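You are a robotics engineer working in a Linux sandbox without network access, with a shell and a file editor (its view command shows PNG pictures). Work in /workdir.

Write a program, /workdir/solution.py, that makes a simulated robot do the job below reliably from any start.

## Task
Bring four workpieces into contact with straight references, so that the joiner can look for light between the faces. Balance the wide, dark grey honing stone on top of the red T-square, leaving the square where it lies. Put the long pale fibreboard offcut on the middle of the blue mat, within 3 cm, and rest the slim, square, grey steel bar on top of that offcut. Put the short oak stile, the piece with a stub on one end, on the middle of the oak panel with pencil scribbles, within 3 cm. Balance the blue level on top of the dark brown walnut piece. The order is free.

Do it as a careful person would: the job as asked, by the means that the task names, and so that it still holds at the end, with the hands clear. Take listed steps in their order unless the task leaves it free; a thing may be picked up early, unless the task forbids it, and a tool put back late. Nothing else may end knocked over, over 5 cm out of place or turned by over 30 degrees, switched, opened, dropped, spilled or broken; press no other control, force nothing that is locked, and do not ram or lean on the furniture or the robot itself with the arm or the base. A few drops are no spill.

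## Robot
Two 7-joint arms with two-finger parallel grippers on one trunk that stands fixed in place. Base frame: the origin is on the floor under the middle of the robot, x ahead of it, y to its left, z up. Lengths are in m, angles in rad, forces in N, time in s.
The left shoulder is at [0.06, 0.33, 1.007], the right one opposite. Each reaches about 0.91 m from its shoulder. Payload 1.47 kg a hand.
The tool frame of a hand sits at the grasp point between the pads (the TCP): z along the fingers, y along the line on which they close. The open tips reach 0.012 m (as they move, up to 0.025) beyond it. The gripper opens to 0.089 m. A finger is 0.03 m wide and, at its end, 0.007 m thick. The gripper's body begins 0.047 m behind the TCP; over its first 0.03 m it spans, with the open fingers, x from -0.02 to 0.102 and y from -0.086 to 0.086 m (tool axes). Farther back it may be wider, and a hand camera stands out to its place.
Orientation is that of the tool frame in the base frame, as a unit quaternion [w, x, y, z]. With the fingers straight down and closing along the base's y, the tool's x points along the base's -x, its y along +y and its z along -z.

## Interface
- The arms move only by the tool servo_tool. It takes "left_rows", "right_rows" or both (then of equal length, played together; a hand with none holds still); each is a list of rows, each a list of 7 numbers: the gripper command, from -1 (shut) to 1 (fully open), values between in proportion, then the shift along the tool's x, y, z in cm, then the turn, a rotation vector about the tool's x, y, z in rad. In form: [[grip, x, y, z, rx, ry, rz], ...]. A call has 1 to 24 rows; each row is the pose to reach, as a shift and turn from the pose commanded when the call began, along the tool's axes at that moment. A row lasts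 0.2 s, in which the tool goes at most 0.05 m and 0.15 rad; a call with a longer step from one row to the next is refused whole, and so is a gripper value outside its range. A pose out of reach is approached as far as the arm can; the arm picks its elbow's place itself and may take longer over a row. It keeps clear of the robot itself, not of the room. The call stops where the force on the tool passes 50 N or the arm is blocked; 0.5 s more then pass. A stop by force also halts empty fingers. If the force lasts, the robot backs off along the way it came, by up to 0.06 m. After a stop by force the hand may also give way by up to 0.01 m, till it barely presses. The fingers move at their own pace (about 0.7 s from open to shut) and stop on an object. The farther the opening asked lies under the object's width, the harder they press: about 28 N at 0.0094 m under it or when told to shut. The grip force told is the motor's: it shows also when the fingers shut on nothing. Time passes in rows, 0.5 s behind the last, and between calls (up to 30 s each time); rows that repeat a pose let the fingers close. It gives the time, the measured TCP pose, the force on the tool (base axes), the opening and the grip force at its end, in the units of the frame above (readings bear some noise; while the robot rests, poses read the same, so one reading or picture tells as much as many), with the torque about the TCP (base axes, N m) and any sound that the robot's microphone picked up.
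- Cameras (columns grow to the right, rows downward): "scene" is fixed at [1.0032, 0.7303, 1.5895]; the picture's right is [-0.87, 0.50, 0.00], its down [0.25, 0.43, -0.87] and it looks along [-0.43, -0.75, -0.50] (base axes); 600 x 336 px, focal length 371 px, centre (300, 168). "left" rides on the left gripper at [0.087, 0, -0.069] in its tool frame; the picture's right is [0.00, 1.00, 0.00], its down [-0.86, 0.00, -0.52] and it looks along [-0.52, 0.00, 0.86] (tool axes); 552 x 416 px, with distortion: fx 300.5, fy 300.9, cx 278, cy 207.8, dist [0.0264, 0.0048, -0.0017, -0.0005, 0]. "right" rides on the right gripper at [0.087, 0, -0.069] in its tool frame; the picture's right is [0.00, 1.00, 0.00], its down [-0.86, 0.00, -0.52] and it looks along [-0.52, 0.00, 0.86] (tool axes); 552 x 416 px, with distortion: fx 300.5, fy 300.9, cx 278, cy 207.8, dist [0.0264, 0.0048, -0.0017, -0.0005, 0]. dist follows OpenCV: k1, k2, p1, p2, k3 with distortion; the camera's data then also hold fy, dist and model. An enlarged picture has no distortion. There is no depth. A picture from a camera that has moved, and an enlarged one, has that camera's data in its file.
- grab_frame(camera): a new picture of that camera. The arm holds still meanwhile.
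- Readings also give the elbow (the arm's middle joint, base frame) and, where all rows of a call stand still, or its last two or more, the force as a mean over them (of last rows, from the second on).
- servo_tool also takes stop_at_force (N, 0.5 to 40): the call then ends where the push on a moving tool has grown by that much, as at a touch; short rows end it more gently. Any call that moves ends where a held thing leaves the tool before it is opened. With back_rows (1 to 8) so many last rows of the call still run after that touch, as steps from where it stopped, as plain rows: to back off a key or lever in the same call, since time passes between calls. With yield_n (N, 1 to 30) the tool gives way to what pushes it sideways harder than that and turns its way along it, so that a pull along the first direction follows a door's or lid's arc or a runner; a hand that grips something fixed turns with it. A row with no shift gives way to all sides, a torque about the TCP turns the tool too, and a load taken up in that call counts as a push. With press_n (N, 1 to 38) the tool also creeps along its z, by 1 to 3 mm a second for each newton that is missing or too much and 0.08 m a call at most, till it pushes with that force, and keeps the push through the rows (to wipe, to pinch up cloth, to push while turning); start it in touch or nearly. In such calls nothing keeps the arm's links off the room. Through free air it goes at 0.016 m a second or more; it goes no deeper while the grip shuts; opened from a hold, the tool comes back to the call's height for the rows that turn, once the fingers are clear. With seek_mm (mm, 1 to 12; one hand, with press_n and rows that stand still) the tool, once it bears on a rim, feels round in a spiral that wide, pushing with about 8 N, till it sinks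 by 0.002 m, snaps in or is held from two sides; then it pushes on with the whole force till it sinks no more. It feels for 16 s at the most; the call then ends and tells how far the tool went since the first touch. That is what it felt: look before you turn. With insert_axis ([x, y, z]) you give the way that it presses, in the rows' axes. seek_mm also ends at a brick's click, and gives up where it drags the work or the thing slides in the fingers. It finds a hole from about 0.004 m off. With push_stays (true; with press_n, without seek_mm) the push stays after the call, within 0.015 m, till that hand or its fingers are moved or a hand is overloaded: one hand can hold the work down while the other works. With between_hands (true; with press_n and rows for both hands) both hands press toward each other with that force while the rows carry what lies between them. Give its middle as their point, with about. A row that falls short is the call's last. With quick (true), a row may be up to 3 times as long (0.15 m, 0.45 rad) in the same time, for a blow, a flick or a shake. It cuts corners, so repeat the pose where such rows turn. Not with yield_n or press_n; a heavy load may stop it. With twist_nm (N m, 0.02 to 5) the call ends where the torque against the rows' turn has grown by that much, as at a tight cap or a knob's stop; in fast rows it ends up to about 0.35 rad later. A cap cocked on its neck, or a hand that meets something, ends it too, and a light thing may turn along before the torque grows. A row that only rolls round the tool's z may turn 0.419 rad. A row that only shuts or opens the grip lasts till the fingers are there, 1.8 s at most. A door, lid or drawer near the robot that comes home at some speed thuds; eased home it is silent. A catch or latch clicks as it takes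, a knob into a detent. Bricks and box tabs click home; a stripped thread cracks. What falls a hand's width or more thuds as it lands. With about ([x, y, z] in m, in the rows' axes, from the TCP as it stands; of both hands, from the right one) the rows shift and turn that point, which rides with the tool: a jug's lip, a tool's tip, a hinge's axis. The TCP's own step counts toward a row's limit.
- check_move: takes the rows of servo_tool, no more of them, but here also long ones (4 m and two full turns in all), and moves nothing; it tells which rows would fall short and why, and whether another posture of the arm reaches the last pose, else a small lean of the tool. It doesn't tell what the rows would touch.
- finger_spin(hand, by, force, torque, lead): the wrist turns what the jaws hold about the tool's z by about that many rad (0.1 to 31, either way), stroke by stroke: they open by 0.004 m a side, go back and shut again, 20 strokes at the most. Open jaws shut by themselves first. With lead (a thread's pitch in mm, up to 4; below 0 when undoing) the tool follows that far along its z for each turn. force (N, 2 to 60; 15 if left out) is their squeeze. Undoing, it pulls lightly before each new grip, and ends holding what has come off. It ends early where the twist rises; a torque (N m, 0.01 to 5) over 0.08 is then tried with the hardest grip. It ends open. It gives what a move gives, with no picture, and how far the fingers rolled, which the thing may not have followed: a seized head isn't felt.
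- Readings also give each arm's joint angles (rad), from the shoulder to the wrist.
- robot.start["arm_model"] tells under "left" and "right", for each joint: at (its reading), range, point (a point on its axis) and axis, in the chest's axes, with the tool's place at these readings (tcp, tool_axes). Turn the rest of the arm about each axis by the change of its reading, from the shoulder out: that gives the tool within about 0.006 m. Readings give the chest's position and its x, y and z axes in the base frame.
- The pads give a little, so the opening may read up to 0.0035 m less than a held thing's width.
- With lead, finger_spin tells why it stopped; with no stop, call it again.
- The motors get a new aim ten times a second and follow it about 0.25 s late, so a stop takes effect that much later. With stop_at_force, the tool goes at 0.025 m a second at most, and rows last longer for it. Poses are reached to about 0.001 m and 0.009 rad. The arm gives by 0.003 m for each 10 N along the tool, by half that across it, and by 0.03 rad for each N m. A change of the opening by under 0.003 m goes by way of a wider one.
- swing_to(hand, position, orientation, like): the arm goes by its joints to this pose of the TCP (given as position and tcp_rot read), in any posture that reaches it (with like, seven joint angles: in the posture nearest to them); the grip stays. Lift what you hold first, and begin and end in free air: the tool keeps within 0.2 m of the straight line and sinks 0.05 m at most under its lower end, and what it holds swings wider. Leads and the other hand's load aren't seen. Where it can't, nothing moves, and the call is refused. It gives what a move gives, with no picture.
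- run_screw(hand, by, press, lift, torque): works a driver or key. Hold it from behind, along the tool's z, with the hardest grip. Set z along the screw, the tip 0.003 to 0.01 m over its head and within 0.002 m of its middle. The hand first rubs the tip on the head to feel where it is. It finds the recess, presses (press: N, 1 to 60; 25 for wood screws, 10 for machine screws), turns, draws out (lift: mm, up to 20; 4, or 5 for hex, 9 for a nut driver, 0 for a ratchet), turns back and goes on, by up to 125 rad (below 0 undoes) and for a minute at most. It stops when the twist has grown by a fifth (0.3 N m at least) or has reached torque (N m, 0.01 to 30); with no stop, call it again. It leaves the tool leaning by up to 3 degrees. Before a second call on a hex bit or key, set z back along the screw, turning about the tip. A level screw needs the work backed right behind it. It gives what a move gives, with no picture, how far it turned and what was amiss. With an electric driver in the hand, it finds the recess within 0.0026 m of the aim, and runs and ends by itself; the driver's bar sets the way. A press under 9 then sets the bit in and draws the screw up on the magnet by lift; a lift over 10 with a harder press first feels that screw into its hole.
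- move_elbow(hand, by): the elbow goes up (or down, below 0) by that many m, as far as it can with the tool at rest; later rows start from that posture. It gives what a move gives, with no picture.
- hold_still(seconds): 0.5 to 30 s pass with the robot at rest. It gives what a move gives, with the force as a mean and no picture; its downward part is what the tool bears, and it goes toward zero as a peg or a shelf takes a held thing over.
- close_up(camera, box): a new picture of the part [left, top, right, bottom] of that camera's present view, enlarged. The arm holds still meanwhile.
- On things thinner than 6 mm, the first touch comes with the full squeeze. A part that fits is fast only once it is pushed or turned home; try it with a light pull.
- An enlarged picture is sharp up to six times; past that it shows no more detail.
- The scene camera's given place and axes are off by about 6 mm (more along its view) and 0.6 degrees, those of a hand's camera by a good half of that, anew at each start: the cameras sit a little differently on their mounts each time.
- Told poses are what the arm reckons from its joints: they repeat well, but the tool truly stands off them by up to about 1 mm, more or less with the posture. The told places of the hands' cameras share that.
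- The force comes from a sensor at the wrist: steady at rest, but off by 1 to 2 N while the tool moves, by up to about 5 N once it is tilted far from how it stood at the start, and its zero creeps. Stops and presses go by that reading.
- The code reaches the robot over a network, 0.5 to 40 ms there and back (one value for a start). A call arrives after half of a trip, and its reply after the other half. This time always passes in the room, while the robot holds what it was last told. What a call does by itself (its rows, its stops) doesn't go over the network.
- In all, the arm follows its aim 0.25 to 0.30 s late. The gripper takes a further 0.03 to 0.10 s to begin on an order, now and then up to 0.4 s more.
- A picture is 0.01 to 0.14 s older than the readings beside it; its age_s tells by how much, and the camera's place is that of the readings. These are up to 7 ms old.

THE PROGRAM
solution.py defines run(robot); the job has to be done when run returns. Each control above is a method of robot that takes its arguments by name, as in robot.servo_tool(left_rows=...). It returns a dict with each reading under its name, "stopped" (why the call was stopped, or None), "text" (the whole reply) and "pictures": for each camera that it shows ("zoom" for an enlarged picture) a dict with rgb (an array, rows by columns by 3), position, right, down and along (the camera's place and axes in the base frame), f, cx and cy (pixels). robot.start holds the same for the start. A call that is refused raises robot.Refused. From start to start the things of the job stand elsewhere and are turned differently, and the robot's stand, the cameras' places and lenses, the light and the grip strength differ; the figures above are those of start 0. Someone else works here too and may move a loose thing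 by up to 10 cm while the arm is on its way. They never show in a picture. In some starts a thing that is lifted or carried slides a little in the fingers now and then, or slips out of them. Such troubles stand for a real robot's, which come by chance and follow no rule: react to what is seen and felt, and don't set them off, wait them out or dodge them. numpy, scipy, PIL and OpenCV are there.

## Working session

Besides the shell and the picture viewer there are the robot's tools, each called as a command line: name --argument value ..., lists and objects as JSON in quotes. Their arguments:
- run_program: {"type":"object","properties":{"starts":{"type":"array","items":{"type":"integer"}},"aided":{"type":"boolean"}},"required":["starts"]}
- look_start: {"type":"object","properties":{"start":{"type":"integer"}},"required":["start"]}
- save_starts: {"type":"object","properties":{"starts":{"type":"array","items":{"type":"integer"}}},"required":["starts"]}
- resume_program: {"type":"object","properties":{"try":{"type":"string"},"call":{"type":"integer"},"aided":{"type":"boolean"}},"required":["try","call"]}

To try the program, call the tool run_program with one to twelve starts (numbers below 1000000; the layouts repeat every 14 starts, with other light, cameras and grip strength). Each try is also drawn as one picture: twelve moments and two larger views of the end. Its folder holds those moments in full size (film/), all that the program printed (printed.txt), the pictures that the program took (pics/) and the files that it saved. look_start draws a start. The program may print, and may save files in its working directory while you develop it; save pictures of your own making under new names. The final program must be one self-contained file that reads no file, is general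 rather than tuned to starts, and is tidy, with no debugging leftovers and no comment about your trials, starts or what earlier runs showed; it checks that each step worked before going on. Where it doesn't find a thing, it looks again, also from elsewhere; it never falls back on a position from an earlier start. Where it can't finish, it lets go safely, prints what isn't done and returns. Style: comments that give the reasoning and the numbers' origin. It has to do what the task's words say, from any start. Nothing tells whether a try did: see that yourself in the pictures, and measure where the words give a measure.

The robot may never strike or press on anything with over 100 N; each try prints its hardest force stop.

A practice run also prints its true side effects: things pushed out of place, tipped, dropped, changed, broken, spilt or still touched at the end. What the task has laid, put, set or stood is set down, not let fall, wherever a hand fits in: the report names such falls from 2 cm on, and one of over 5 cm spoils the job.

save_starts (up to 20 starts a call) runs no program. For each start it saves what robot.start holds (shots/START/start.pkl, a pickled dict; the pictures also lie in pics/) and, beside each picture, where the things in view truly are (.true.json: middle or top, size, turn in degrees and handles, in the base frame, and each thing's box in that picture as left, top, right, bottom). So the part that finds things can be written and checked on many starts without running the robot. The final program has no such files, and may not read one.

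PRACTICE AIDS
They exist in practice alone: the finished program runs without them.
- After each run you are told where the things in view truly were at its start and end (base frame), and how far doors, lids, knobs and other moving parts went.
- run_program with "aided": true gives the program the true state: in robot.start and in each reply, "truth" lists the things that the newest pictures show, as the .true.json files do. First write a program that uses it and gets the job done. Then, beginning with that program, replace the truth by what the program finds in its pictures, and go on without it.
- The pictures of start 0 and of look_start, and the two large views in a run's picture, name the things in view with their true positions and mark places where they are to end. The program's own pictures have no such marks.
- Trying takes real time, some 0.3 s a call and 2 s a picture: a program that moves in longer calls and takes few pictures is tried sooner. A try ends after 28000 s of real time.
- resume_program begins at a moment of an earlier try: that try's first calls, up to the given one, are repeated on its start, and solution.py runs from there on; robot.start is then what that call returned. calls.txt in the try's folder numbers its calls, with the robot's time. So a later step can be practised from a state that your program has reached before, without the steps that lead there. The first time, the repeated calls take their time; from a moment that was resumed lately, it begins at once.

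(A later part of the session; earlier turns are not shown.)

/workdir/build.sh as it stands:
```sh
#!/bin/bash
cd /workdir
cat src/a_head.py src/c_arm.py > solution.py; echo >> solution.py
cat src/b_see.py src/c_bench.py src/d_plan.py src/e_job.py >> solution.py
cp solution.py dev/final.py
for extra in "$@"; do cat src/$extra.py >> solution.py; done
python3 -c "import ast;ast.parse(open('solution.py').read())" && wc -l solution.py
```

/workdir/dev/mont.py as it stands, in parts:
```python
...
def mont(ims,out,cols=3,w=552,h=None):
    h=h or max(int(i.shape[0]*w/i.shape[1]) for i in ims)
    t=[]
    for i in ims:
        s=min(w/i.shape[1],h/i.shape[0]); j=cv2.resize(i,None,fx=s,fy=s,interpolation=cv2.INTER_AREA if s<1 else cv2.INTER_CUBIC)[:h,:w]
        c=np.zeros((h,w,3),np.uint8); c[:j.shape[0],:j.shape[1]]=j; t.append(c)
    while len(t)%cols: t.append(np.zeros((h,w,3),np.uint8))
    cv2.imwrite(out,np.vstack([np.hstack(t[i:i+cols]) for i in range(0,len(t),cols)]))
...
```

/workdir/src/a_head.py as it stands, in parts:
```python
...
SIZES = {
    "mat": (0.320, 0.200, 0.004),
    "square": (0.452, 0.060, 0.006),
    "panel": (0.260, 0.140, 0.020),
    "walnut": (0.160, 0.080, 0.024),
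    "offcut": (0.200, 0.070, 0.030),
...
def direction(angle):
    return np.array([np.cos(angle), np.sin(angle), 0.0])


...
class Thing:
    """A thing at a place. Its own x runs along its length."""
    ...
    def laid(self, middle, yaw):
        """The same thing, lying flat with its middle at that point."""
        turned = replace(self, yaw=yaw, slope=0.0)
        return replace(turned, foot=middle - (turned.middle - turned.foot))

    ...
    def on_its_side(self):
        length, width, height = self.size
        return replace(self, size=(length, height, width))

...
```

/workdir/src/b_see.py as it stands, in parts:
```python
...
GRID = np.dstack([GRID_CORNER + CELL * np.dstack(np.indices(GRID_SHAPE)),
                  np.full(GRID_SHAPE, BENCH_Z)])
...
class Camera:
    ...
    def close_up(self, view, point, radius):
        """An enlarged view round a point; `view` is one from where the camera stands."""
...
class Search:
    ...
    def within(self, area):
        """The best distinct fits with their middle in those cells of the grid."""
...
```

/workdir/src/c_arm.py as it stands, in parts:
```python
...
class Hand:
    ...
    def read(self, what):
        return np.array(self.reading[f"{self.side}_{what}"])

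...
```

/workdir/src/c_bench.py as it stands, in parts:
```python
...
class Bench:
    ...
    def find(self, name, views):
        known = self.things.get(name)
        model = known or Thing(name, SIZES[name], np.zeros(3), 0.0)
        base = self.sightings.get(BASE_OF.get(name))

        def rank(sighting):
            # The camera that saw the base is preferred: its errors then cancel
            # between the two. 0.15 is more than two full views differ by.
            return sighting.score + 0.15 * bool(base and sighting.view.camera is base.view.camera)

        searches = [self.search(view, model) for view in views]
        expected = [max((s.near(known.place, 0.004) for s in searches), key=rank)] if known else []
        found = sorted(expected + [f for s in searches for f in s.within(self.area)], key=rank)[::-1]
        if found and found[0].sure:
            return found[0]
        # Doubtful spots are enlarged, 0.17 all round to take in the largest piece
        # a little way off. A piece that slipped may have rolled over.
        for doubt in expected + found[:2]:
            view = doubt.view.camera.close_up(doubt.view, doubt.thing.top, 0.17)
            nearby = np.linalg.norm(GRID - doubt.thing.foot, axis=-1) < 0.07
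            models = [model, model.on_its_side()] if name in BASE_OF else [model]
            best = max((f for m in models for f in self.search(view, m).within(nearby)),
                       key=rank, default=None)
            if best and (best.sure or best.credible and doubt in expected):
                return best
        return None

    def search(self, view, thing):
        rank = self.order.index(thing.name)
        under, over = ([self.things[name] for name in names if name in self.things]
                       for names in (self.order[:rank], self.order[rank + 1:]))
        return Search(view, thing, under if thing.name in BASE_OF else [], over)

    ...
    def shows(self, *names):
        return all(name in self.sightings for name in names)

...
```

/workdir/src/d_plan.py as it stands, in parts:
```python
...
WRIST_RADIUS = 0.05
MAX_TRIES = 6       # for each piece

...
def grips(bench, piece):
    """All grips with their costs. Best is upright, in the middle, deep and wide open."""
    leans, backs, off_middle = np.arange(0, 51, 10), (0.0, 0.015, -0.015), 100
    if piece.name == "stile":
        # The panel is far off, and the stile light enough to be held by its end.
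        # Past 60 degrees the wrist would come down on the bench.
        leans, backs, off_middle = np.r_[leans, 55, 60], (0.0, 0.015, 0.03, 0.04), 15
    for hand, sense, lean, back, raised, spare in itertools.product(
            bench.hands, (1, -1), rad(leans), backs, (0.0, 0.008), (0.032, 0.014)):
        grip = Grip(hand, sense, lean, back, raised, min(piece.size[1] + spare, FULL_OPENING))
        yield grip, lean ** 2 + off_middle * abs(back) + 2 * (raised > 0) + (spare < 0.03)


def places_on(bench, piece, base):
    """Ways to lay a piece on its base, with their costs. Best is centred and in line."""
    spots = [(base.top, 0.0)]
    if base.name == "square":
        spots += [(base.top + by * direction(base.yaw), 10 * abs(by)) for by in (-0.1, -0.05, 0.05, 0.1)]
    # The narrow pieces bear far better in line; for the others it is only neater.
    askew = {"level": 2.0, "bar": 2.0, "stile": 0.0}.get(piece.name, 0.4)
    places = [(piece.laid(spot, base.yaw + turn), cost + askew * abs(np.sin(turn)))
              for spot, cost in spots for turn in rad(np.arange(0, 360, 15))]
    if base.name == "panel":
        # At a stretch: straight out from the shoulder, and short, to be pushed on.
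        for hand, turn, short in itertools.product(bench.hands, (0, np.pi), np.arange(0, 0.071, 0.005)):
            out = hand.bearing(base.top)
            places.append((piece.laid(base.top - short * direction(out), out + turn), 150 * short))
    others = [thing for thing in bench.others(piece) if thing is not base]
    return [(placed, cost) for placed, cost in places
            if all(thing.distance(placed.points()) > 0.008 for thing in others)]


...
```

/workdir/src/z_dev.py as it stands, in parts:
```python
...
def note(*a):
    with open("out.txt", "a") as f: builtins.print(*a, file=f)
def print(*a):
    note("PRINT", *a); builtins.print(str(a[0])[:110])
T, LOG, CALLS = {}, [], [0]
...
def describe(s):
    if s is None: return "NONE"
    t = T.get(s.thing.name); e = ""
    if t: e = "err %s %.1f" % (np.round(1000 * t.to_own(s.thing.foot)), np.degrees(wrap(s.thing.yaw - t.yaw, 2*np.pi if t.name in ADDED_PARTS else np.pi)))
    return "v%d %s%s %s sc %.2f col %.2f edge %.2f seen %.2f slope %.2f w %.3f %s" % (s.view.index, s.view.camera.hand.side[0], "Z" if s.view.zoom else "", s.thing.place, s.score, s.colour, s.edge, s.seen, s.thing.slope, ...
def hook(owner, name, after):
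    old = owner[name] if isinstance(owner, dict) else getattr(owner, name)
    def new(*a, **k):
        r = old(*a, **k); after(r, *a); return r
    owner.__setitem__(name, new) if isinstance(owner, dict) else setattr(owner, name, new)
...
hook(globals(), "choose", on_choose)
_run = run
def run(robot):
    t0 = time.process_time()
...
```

```bash
cd /workdir && grep -v "find \(mat\|square\|walnut\|offcut\|stone\|level\|bar\|panel\)" runs/007_start5/out.txt | cut -c1-170 | head -90; grep -B3 PRINT runs/007_start[07]/out.txt -h | cut -c1-170
```

```text
  find stile v2 l [ 0.561 -0.136 -3.119] sc 0.49 col 0.99 edge 0.62 seen 0.70 slope 0.00 w 0.040 err [  1. -16.   0.] -178.7
PLAN call 11 stile -> panel right lean 60 back 0.040 raised 0.000 open 0.072 pick 1 place 13 [-0.054 -0.012  0.   ]
  sight stile v4 r [ 0.563 -0.12  -3.133] sc 0.51 col 0.85 edge 0.50 seen 1.00 slope 0.00 w 0.040 err [ 2. -0.  0.] -179.5 off [ -2. -16.   0.] -0.8
  sight stile v5 r [ 0.561 -0.12   3.136] sc 0.65 col 0.86 edge 0.72 seen 0.89 slope 0.00 w 0.040 err [ 0. -0.  0.] 179.7 off [ 2. -0.  0.] -0.8
    feel False [0.2 0.  0.7] [ 0.4 -0.6 -2.1] 0.0718
  sight stile v6 r [ 0.563 -0.121 -3.133] sc 0.36 col 0.89 edge 0.67 seen 0.41 slope 0.00 w 0.040 err [ 2. -1.  0.] -179.5 off [0. 1. 0.] 0.0
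     stopped: stopped in row 8 (right hand): the held thing left the tool; the commanded pose is now the measured one
PRINT Setback with the stile: stopped in row 8 (right hand): the held thing left the tool; the commanded pose is now the measured one
  find stile v9 lZ [ 0.62  -0.143  0.089] sc 0.63 col 0.95 edge 0.57 seen 0.96 slope 0.00 w 0.040 err [  0. -17.   0.] 1.1
PLAN call 27 stile -> panel right lean 60 back 0.040 raised 0.000 open 0.072 pick 5 place 13 [-0.039 -0.009  0.   ]
  sight stile v10 r [ 0.621 -0.127  0.061] sc 0.65 col 0.92 edge 0.59 seen 1.00 slope 0.00 w 0.040 err [ 2. -1.  0.] -0.5 off [ 2. 16.  0.] -1.6
  sight stile v11 r [ 0.619 -0.126  0.061] sc 0.63 col 0.87 edge 0.61 seen 1.00 slope 0.00 w 0.040 err [ 1. -0.  0.] -0.5 off [-1.  1.  0.] 0.0
    feel False [ 0.4 -0.9  0.1] [ 0.2 -0.3 -1.9] 0.0718
  sight stile v12 r [ 0.62  -0.127  0.061] sc 0.39 col 0.88 edge 0.55 seen 0.56 slope 0.00 w 0.040 err [0. 0. 0.] -0.5 off [-1.  0.  0.] 0.0
PRINT Setback with the stile: the stile slipped out
  find stile v15 rZ [ 0.615 -0.134  0.089] sc 0.66 col 0.96 edge 0.58 seen 1.00 slope 0.00 w 0.040 err [ 2. -2.  0.] 0.1
PLAN call 42 stile -> panel right lean 60 back 0.040 raised 0.000 open 0.072 pick 5 place 13 [-0.039 -0.009  0.   ]
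  sight stile v16 r [ 0.615 -0.132  0.089] sc 0.69 col 0.92 edge 0.64 seen 1.00 slope 0.00 w 0.040 err [ 2. -0.  0.] 0.1 off [0. 2. 0.] 0.0
  sight stile v17 r [ 0.618 -0.114 -0.036] sc -0.22 col 0.19 edge 0.16 seen 0.93 slope 0.00 w 0.040 err [-16. -34.   0.] -7.1 off [ 4. 18.  0.] -7.2
PRINT Setback with the stile: the stile is not where it was seen
  find stile v20 lZ [ 0.633 -0.095  0.089] sc 0.62 col 0.91 edge 0.57 seen 1.00 slope 0.00 w 0.040 err [  1. -16.   0.] 0.1
PLAN call 52 level -> walnut right lean 20 back 0.000 raised 0.000 open 0.060 pick 0 place -6 [0. 0. 0.]
  sight level v21 r [ 0.633 -0.221  0.   ] sc 0.96 col 0.87 edge 0.94 seen 1.00 slope 0.00 w 0.028 err [ 3. -1.  0.] 0.0 off [-1.  2.  0.] 0.0
  sight level v22 r [ 0.632 -0.22   0.006] sc 0.69 col 0.91 edge 0.95 seen 0.70 slope 0.00 w 0.028 err [ 2. -0.  0.] 0.4 off [-1.  1.  0.] 0.4
    feel False [ 0.  -0.5  0.2] [-0.3  0.1 -0.7] 0.06
  sight level v23 r [ 0.633 -0.222  0.006] sc 0.40 col 1.00 edge 0.95 seen 0.38 slope 0.00 w 0.028 err [ 3. -1.  0.] 0.4 off [-1. -1.  0.] 0.4
  sight walnut v24 r [ 0.704 -0.356 -0.097] sc 0.32 col 0.99 edge 0.88 seen 0.39 slope 0.00 w 0.080 err [ 2. -0.  0.] 0.4 off [-2.  2.  0.] 0.9
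    feel False [0.1 0.2 0.4] [ 0.3 -0.2 -1.1] 0.0281
    feel True [-0.1 -0.1  8.1] [ 0.1 -0.3 -0.4] 0.0281
  find stile v27 lZ [ 0.633 -0.095  0.089] sc 0.63 col 0.91 edge 0.59 seen 1.00 slope 0.00 w 0.040 err [  1. -16.   0.] 0.1
PLAN call 73 stone -> square right lean 40 back 0.000 raised 0.000 open 0.077 pick 87 place 30 [0. 0. 0.]
  sight stone v28 r [0.554 0.122 1.553] sc 0.86 col 0.86 edge 0.84 seen 1.00 slope 0.00 w 0.045 err [ 3. -2.  0.] 0.0 off [11. -1.  0.] 1.7
  sight stone v29 r [0.553 0.122 1.544] sc 0.65 col 0.96 edge 0.86 seen 0.67 slope 0.00 w 0.045 err [ 3. -1.  0.] -0.5 off [-0.  1.  0.] -0.6
    feel False [-0.2 -0.3  0.2] [-2.   1.   0.5] 0.0768
  sight stone v30 r [0.555 0.122 1.553] sc 0.34 col 0.92 edge 0.85 seen 0.33 slope 0.00 w 0.045 err [ 3. -2.  0.] 1.0 off [ 0. -1.  0.] 0.0
  sight square v31 r [ 0.782 -0.073  1.574] sc 0.22 col 0.75 edge 0.86 seen 0.28 slope 0.00 w 0.060 err [-7. -4.  0.] 0.2 off [-7.  1.  0.] 0.0
    feel True [-0.4 -0.1  5.3] [-1.2 -0.7 -2.9] 0.0452
    feel False [-0.6 -0.1  7.8] [-2.9  0.1  4.6] 0.0448
  find stile v32 l [ 0.632 -0.094  0.089] sc 0.66 col 0.96 edge 0.58 seen 1.00 slope 0.00 w 0.040 err [  0. -15.   0.] 0.1
PLAN call 93 offcut -> mat left lean 30 back 0.000 raised 0.000 open 0.089 pick 90 place 15 [0. 0. 0.]
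  sight offcut v34 l [0.597 0.464 1.564] sc 0.56 col 0.96 edge 0.49 seen 1.00 slope 0.00 w 0.070 err [ 4. -1.  0.] -0.4 off [-1.  4.  0.] -0.7
  sight offcut v35 l [0.599 0.471 1.57 ] sc 0.37 col 0.95 edge 0.44 seen 0.69 slope 0.00 w 0.070 err [-3.  1.  0.] -0.0 off [ 8. -1.  0.] 0.4
    feel False [ 0.2 -0.2  0. ] [0.  0.1 0.5] 0.0889
  sight offcut v36 l [0.599 0.469 1.564] sc 0.18 col 0.97 edge 0.35 seen 0.29 slope 0.00 w 0.070 err [-1.  1.  0.] -0.4 off [ 5. -1.  0.] 0.0
  sight mat v37 l [0.794 0.392 1.569] sc 0.17 col 0.92 edge 0.70 seen 0.19 slope 0.00 w 0.200 err [8. 4. 0.] -0.1 off [-2.  1.  0.] -0.4
    feel False [ 0.7 -0.1  0.1] [ 0.1  0.3 -3.9] 0.0699
    feel True [-0.2  0.2  8.4] [-0.9  0.4 -1.8] 0.0699
  find stile v40 rZ [ 0.633 -0.081  0.089] sc 0.66 col 0.98 edge 0.57 seen 1.00 slope 0.00 w 0.040 err [ 2. -2.  0.] 0.1
NOPLAN bar
NOPLAN stile
NOPLAN bar
PLAN call 114 stile -> None right lean 30 back 0.030 raised 0.008 open 0.054 pick 5 place 0 [ 0.62 -0.2   1.04]
  sight stile v41 r [ 0.634 -0.079  0.089] sc 0.75 col 0.94 edge 0.68 seen 1.00 slope 0.00 w 0.040 err [ 3. -0.  0.] 0.1 off [1. 2. 0.] 0.0
  sight stile v42 r [ 0.633 -0.078  0.089] sc 0.76 col 0.97 edge 0.68 seen 1.00 slope 0.00 w 0.040 err [2. 0. 0.] 0.1 off [-1.  1.  0.] 0.0
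    feel False [ 0.5 -0.3  0.1] [-0.3 -0.6 -0.8] 0.0536
  sight stile v43 r [ 0.634 -0.079  0.089] sc 0.46 col 0.89 edge 0.63 seen 0.64 slope 0.00 w 0.040 err [ 3. -0.  0.] 0.1 off [0. 0. 0.] 0.0
    feel False [ 0.  -0.1  0.2] [-0.5 -0.4 -1.2] 0.0399
    feel True [-0.3  0.5  8.3] [ 0.   0.3 -0.2] 0.0399
  find stile v46 rZ [ 0.611 -0.202  0.   ] sc 0.66 col 0.95 edge 0.59 seen 1.00 slope 0.00 w 0.040 err [ 2. -3.  0.] 0.0
PLAN call 132 bar -> offcut left lean 40 back 0.000 raised 0.000 open 0.056 pick -1 place 15 [0. 0. 0.]
  sight bar v47 l [ 0.614 -0.021 -0.005] sc 0.94 col 0.98 edge 0.85 seen 1.00 slope 0.00 w 0.024 err [-1. -1.  0.] -0.3 off [-1. 12.  0.] 0.5
  sight bar v48 l [ 0.616 -0.019 -0.005] sc 0.53 col 0.76 edge 0.88 seen 0.62 slope 0.00 w 0.024 err [1. 1. 0.] -0.3 off [2. 1. 0.] 0.0
    feel False [-0.4 -0.9  0.4] [0.4 0.1 0.3] 0.0555
  sight bar v49 l [ 0.618 -0.021 -0.005] sc 0.33 col 0.90 edge 0.88 seen 0.34 slope 0.00 w 0.024 err [3. 0. 0.] -0.3 off [4. 0. 0.] 0.0
  sight offcut v50 l [0.801 0.399 0.269] sc 0.20 col 0.71 edge 0.59 seen 0.42 slope 0.00 w 0.070 err [-3. -3.  0.] -0.6 off [-1. 10.  0.] 0.0
    feel False [ 0.1 -0.3 -0.1] [-0.1  0.2 -3.5] 0.0239
    feel True [-0.7 -0.1 12.7] [ 1.   0.3 -4.1] 0.0239
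    feel False [ 0.5 -0.5  4.5] [0.9 0.6 3. ] 0.0239
  find stile v53 rZ [ 0.611 -0.202  0.   ] sc 0.65 col 0.94 edge 0.59 seen 1.00 slope 0.00 w 0.040 err [ 2. -3.  0.] 0.0
PLAN call 154 stile -> panel right lean 60 back 0.040 raised 0.000 open 0.072 pick 0 place 14 [-0.039 -0.01   0.   ]
  sight stile v54 r [ 0.61  -0.199  0.   ] sc 0.68 col 0.92 edge 0.63 seen 1.00 slope 0.00 w 0.040 err [ 2. -0.  0.] 0.0 off [-1.  3.  0.] 0.0
  sight stile v55 r [ 0.609 -0.199  0.014] sc 0.64 col 0.88 edge 0.62 seen 1.00 slope 0.00 w 0.040 err [1. 0. 0.] 0.8 off [-1.  1.  0.] 0.8
    feel False [-0.8  0.5 -0.5] [-0.2 -0.7 -2.5] 0.0718
  sight stile v56 r [ 0.608 -0.199  0.   ] sc 0.36 col 0.92 edge 0.47 seen 0.53 slope 0.00 w 0.040 err [-1. -0.  0.] 0.0 off [-2.  0.  0.] 0.0
     stopped: stopped in row 5 (right hand): the held thing left the tool; the commanded pose is now the measured one
PRINT Setback with the stile: stopped in row 5 (right hand): the held thing left the tool; the commanded pose is now the measured one
  find stile v59 rZ [ 0.612 -0.201 -0.022] sc 0.67 col 0.96 edge 0.60 seen 1.00 slope 0.00 w 0.040 err [ 3. -2.  0.] -0.3
PLAN call 169 stile -> panel right lean 55 back 0.040 raised 0.000 open 0.072 pick -1 place 14 [-0.049 -0.012  0.   ]
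  sight stile v60 r [ 0.611 -0.2   -0.008] sc 0.70 col 0.95 edge 0.63 seen 1.00 slope 0.00 w 0.040 err [ 1. -1.  0.] 0.5 off [-1.  1.  0.] 0.8
  sight stile v61 r [ 0.61  -0.2   -0.008] sc 0.65 col 0.88 edge 0.62 seen 1.00 slope 0.00 w 0.040 err [ 0. -1.  0.] 0.5 off [-1. -0.  0.] 0.0
    feel False [ 0.1 -0.7  0.5] [ 0.1 -0.7 -2.2] 0.0718
  sight stile v62 r [ 0.608 -0.2   -0.008] sc 0.40 col 0.90 edge 0.49 seen 0.67 slope 0.00 w 0.040 err [-1. -0.  0.] -0.5 off [-2. -1.  0.] 0.0
  sight panel v63 r [ 0.988 -0.097  2.352] sc 0.51 col 0.94 edge 0.65 seen 0.71 slope 0.00 w 0.140 err [1. 2. 0.] -0.2 off [ 4. -1.  0.] -0.8
    feel False [ 0.3  0.4 -0.5] [-0.7 -0.2 -2.2] 0.0399
    feel True [-0.1  0.4  8.7] [-0.9 -0.4 -0.7] 0.0399
  sight panel v64 r [ 0.989 -0.1    2.362] sc 0.64 col 0.91 edge 0.72 seen 0.83 slope 0.00 w 0.140 err [3. 1. 0.] 0.3 off [-2.  1.  0.] 0.6
  sight stile v65 r [ 0.938 -0.109  0.255] sc 0.69 col 0.98 edge 0.61 seen 1.00 slope 0.00 w 0.040 err [ 2. -1.  0.] 0.6 off [1. 0. 0.] 0.8
    feel False [0.6 0.4 0.5] [-1.2  0.  -2.3] 0.0
    feel False [-0.2 -0.1 -0.5] [-0.9 -0.3 -1.7] 0.0
  find stile v68 rZ [ 0.988 -0.099  0.262] sc 0.61 col 0.92 edge 0.56 seen 1.00 slope 0.00 w 0.040 err [ 7. -3.  0.] 0.0
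PLAN call 94 bar -> offcut left lean 40 back 0.000 raised 0.000 open 0.056 pick 0 place -31 [0. 0. 0.]
  sight bar v33 l [ 0.568 -0.166 -3.139] sc 0.94 col 0.97 edge 0.86 seen 1.00 slope 0.00 w 0.024 err [3. 4. 0.] 0.2 off [-9. -6.  0.] 0.0
  sight bar v34 l [ 0.563 -0.158  3.128] sc -0.17 col 0.00 edge 0.20 seen 0.59 slope 0.00 w 0.024 err [-43. -43.   0.] -0.8 off [ 5. -8.  0.] -1.0
PRINT Setback with the bar: the bar is not where it was seen
--
  find stone v43 r [ 0.716 -0.218  0.508] sc 0.76 col 0.85 edge 0.75 seen 1.00 slope 0.00 w 0.045 err [ 5. -4.  0.] -0.9
  find offcut v42 l [0.743 0.259 2.618] sc 0.65 col 0.90 edge 0.74 seen 0.95 slope 0.00 w 0.070 err [1. 5. 0.] 0.0
  find bar v42 l [0.744 0.263 2.644] sc 0.75 col 0.92 edge 0.70 seen 1.00 slope 0.00 w 0.024 err [0. 6. 0.] 0.5
PRINT All pieces lie on their references.
--
PLAN call 33 level -> walnut left lean 20 back 0.000 raised 0.000 open 0.060 pick -1 place -44 [0. 0. 0.]
  sight level v12 l [ 0.581  0.03  -0.004] sc 0.94 col 0.86 edge 0.92 seen 1.00 slope 0.00 w 0.028 err [ 1. -0.  0.] -0.2 off [-2.  4.  0.] 0.4
  sight level v13 l [0.592 0.049 0.153] sc -0.23 col 0.08 edge 0.15 seen 0.76 slope 0.00 w 0.028 err [  3. -38.   0.] 8.7 off [11. 19.  0.] 9.0
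PRINT Setback with the level: the level is not where it was seen
--
  find stone v42 l [0.723 0.191 0.015] sc 0.74 col 0.85 edge 0.73 seen 1.00 slope 0.00 w 0.045 err [-3.  3.  0.] -0.1
  find offcut v42 l [0.738 0.652 1.052] sc 0.68 col 0.93 edge 0.75 seen 0.96 slope 0.00 w 0.070 err [ 0. -2.  0.] -0.7
  find bar v42 l [0.735 0.652 1.046] sc 0.79 col 0.99 edge 0.70 seen 1.00 slope 0.00 w 0.024 err [0. 1. 0.] -0.1
PRINT All pieces lie on their references.
```

View /workdir/runs/007_start5/film.png

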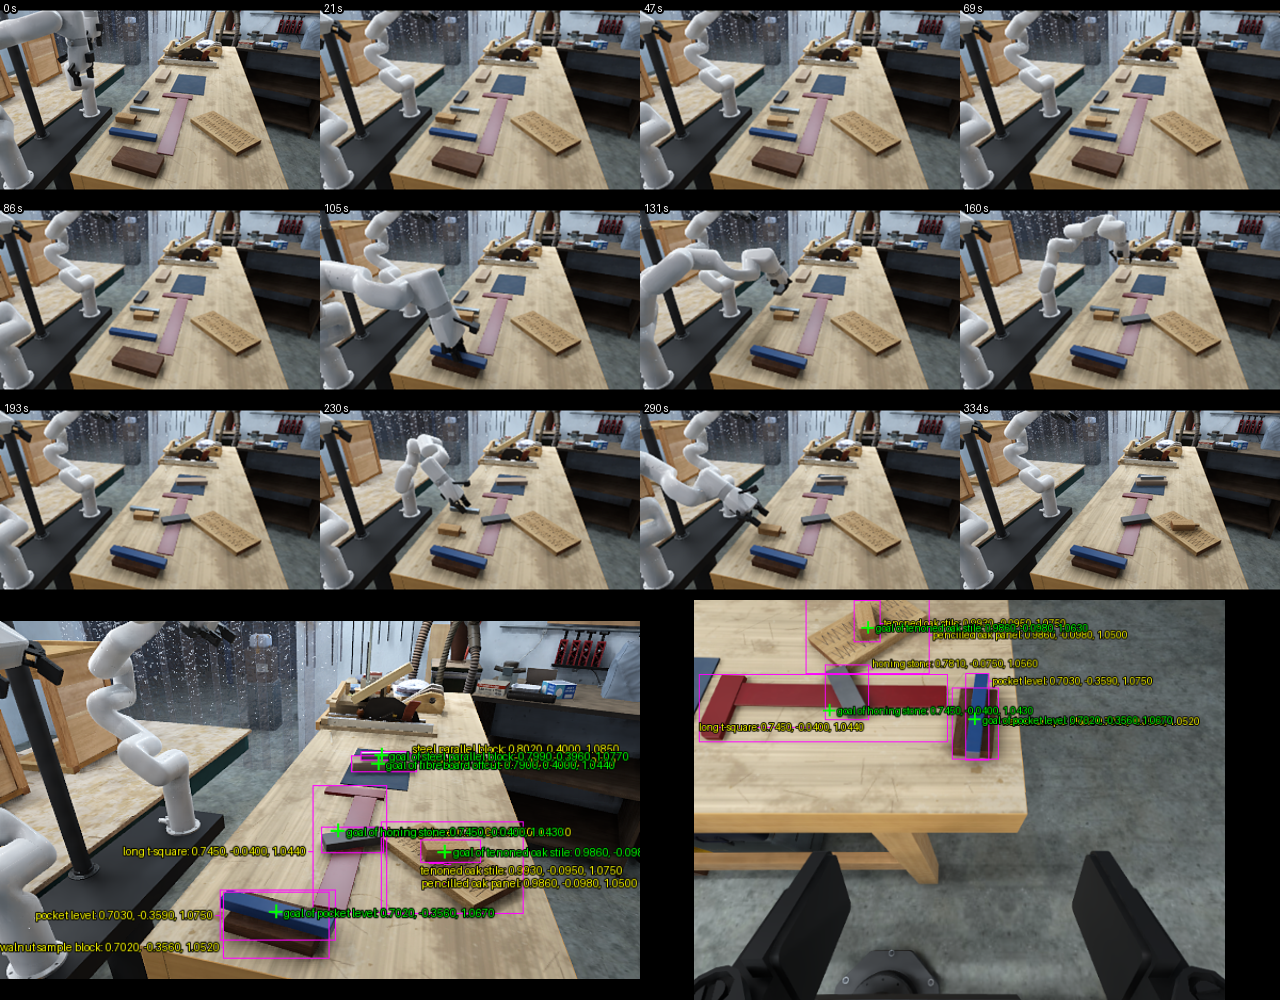

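```bash
cd /workdir && grep -h -A3 "^stile" runs/006_*/out.txt | grep "^stile\|SETB" | cut -c1-110; cat > dev/show.py <<'EOF'
import sys,pickle; sys.path.insert(0,'dev'); from mont import mont
ims=[]
for a in sys.argv[3:]:
    d,idx=a.split(':'); L=pickle.load(open(f'runs/{d}/log.pkl','rb'))
    for i in idx.split(','): ims.append(L[int(i)]['pic']['rgb'][...,::-1].copy())
print([i.shape for i in ims][:8]); mont(ims,'dev/m.png',int(sys.argv[1]),int(sys.argv[2]),int(int(sys.argv[2])*.755))
EOF
python3 dev/show.py 3 450 007_start5:6,9,63,65,68,36
```

```text
stile right lean 55 back 0.030 open 0.072 pick 0 place 4 cost 1.39 [0.   0.   0.02]
SETBACK the stile has been moved
stile right lean 55 back 0.030 open 0.072 pick -5 place 4 cost 1.41 [0.   0.   0.02]
stile right lean 60 back 0.030 open 0.072 pick 0 place 0 cost 2.16 [0.   0.   0.02]
stile right lean 60 back 0.030 open 0.072 pick 0 place 1 cost 1.68 [ 0.   -0.    0.02]
stile right lean 60 back 0.030 open 0.072 pick 0 place -2 cost 1.96 [0.   0.   0.02]
stile right lean 60 back 0.030 open 0.072 pick 0 place 7 cost 1.71 [0.   0.   0.02]
SETBACK the right hand was stopped: stopped in row 13 (right hand): the held thing left the tool; the commande
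stile right lean 60 back 0.030 open 0.072 pick -5 place 7 cost 1.74 [0.   0.   0.02]
stile right lean 60 back 0.030 open 0.072 pick 0 place -1 cost 1.98 [0.   0.   0.02]
stile right lean 60 back 0.030 open 0.072 pick 0 place 2 cost 2.25 [0.   0.   0.02]
stile right lean 60 back 0.030 open 0.072 pick 0 place 14 cost 9.99 [-0.0485 -0.0122  0.02  ]
stile left lean 60 back 0.030 open 0.072 pick 0 place -4 cost 1.85 [0.   0.   0.02]
SETBACK the stile has been moved
stile left lean 60 back 0.030 open 0.056 pick 2 place -4 cost 2.86 [0.   0.   0.02]
stile left lean 60 back 0.015 open 0.072 pick 0 place -16 cost 1.42 [ 0.   -0.    0.02]
stile right lean 60 back 0.030 open 0.072 pick 0 place 12 cost 1.71 [0.   0.   0.02]
[(416, 552, 3), (417, 552, 3), (416, 552, 3), (416, 552, 3), (417, 552, 3), (416, 552, 3)]
```

View /workdir/dev/m.png

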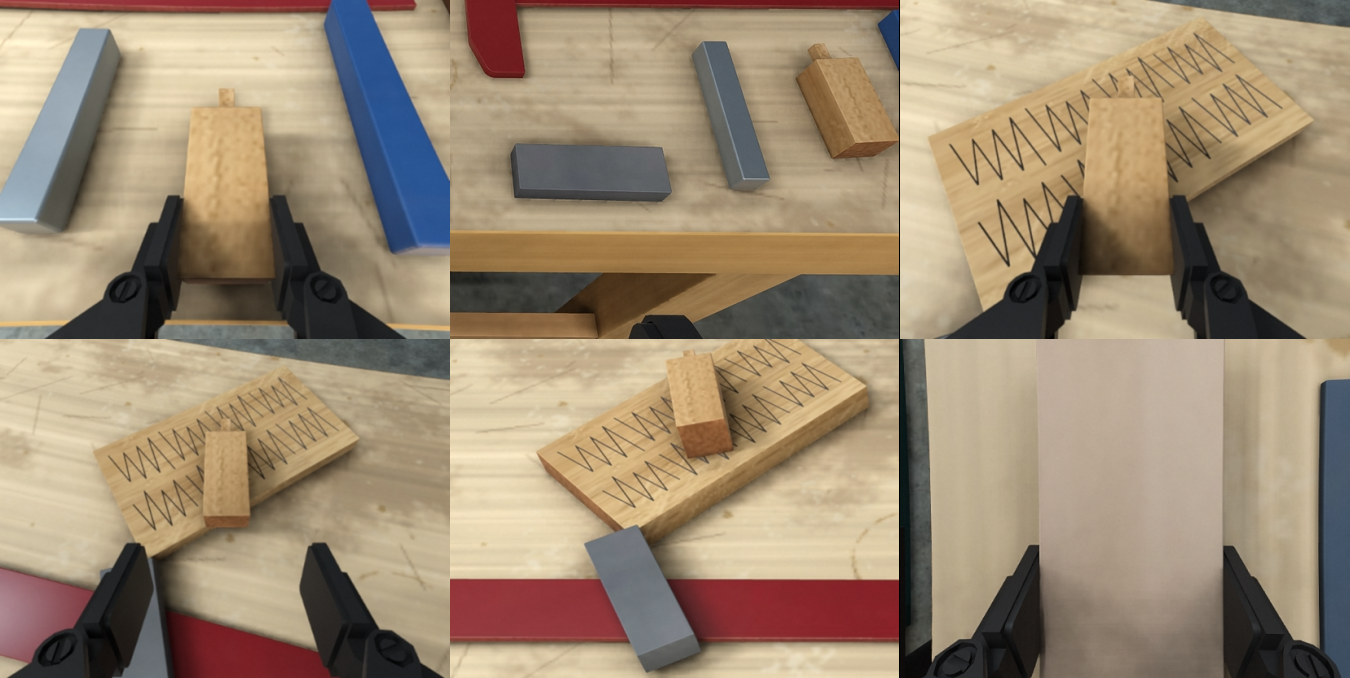

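```bash
cd /workdir && cat > dev/ed.py <<'EOF'
def sub(path, old, new):
    path = 'src/' + path + '.py'
    s = open(path).read(); assert s.count(old) == 1, (path, old, s.count(old)); open(path, 'w').write(s.replace(old, new))
EOF
python3 - <<'EOF'
exec(open('dev/ed.py').read())
sub('c_bench', '''        if found and found[0].sure:
            return found[0]
        # Doubtful spots are enlarged, 0.17 all round to take in the largest piece
        # a little way off. A piece that slipped may have rolled over.
        for doubt in expected + found[:2]:
            view = doubt.view.camera.close_up(doubt.view, doubt.thing.top, 0.17)
''', '''        if found and found[0].sure and name != "stile":     # whose stub spans but a few pixels
            return found[0]
        # Doubtful spots are enlarged. A piece that slipped may have rolled over.
        for doubt in expected + found[:2]:
            view = doubt.view.camera.close_up(doubt.view, doubt.thing.top, model.size[0] / 2 + 0.08)
''')
sub('c_bench', "if best and (best.sure or best.credible and doubt in expected):", "if best and best.credible and best.edge > 0.48 and best.seen > 0.55:")
sub('d_plan', "MAX_TRIES = 6 ", "MAX_TRIES = 10")
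sub('d_plan', '''    leans, backs, off_middle = np.arange(0, 51, 10), (0.0, 0.015, -0.015), 100
''', '''    leans, backs = np.arange(0, 51, 10), {0.0: 0.0, 0.015: 1.5, -0.015: 1.5}
''')
sub('d_plan', '''        leans, backs, off_middle = np.r_[leans, 55, 60], (0.0, 0.015, 0.03, 0.04), 15
''', '''        leans, backs = np.r_[leans, 55, 60], {0.0: 0.0, 0.01: 0.1, 0.02: 0.3, 0.03: 0.6, 0.04: 3.0}
''')
sub('d_plan', "off_middle * abs(back)", "backs[back]")
sub('d_plan', "np.arange(0, 0.071, 0.005)):", "np.arange(0, 0.081, 0.005)):")
sub('d_plan', "            places.append((piece.laid(base.top - short * direction(out), out + turn), 150 * short))",
 "            cost = np.interp(short, [0.0, 0.055, 0.08], [0.0, 3.0, 13.0])\n            places.append((piece.laid(base.top - short * direction(out), out + turn), cost))")
sub('z_dev', "_run = run\n", '''def extra(r, b):
    if len(b.order) and not hasattr(b, "did") and b.shows("panel"):
        b.did = 1; s = b.sightings["panel"]; v = s.view.camera.close_up(s.view, s.thing.top, 0.125); LOG[-1]["bare"] = 1
        m = Thing("stile", SIZES["stile"], np.zeros(3), 0.0)
        for m in (m, m.on_its_side()):
            f = b.search(v, m).within(np.linalg.norm(GRID - s.thing.foot, axis=-1) < 0.12)
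            note("  FALSE", describe(f[0] if f else None))
hook(Bench, "survey", extra)
_run = run
''')
EOF
./build.sh z_dev
```

```text
1134 solution.py
```

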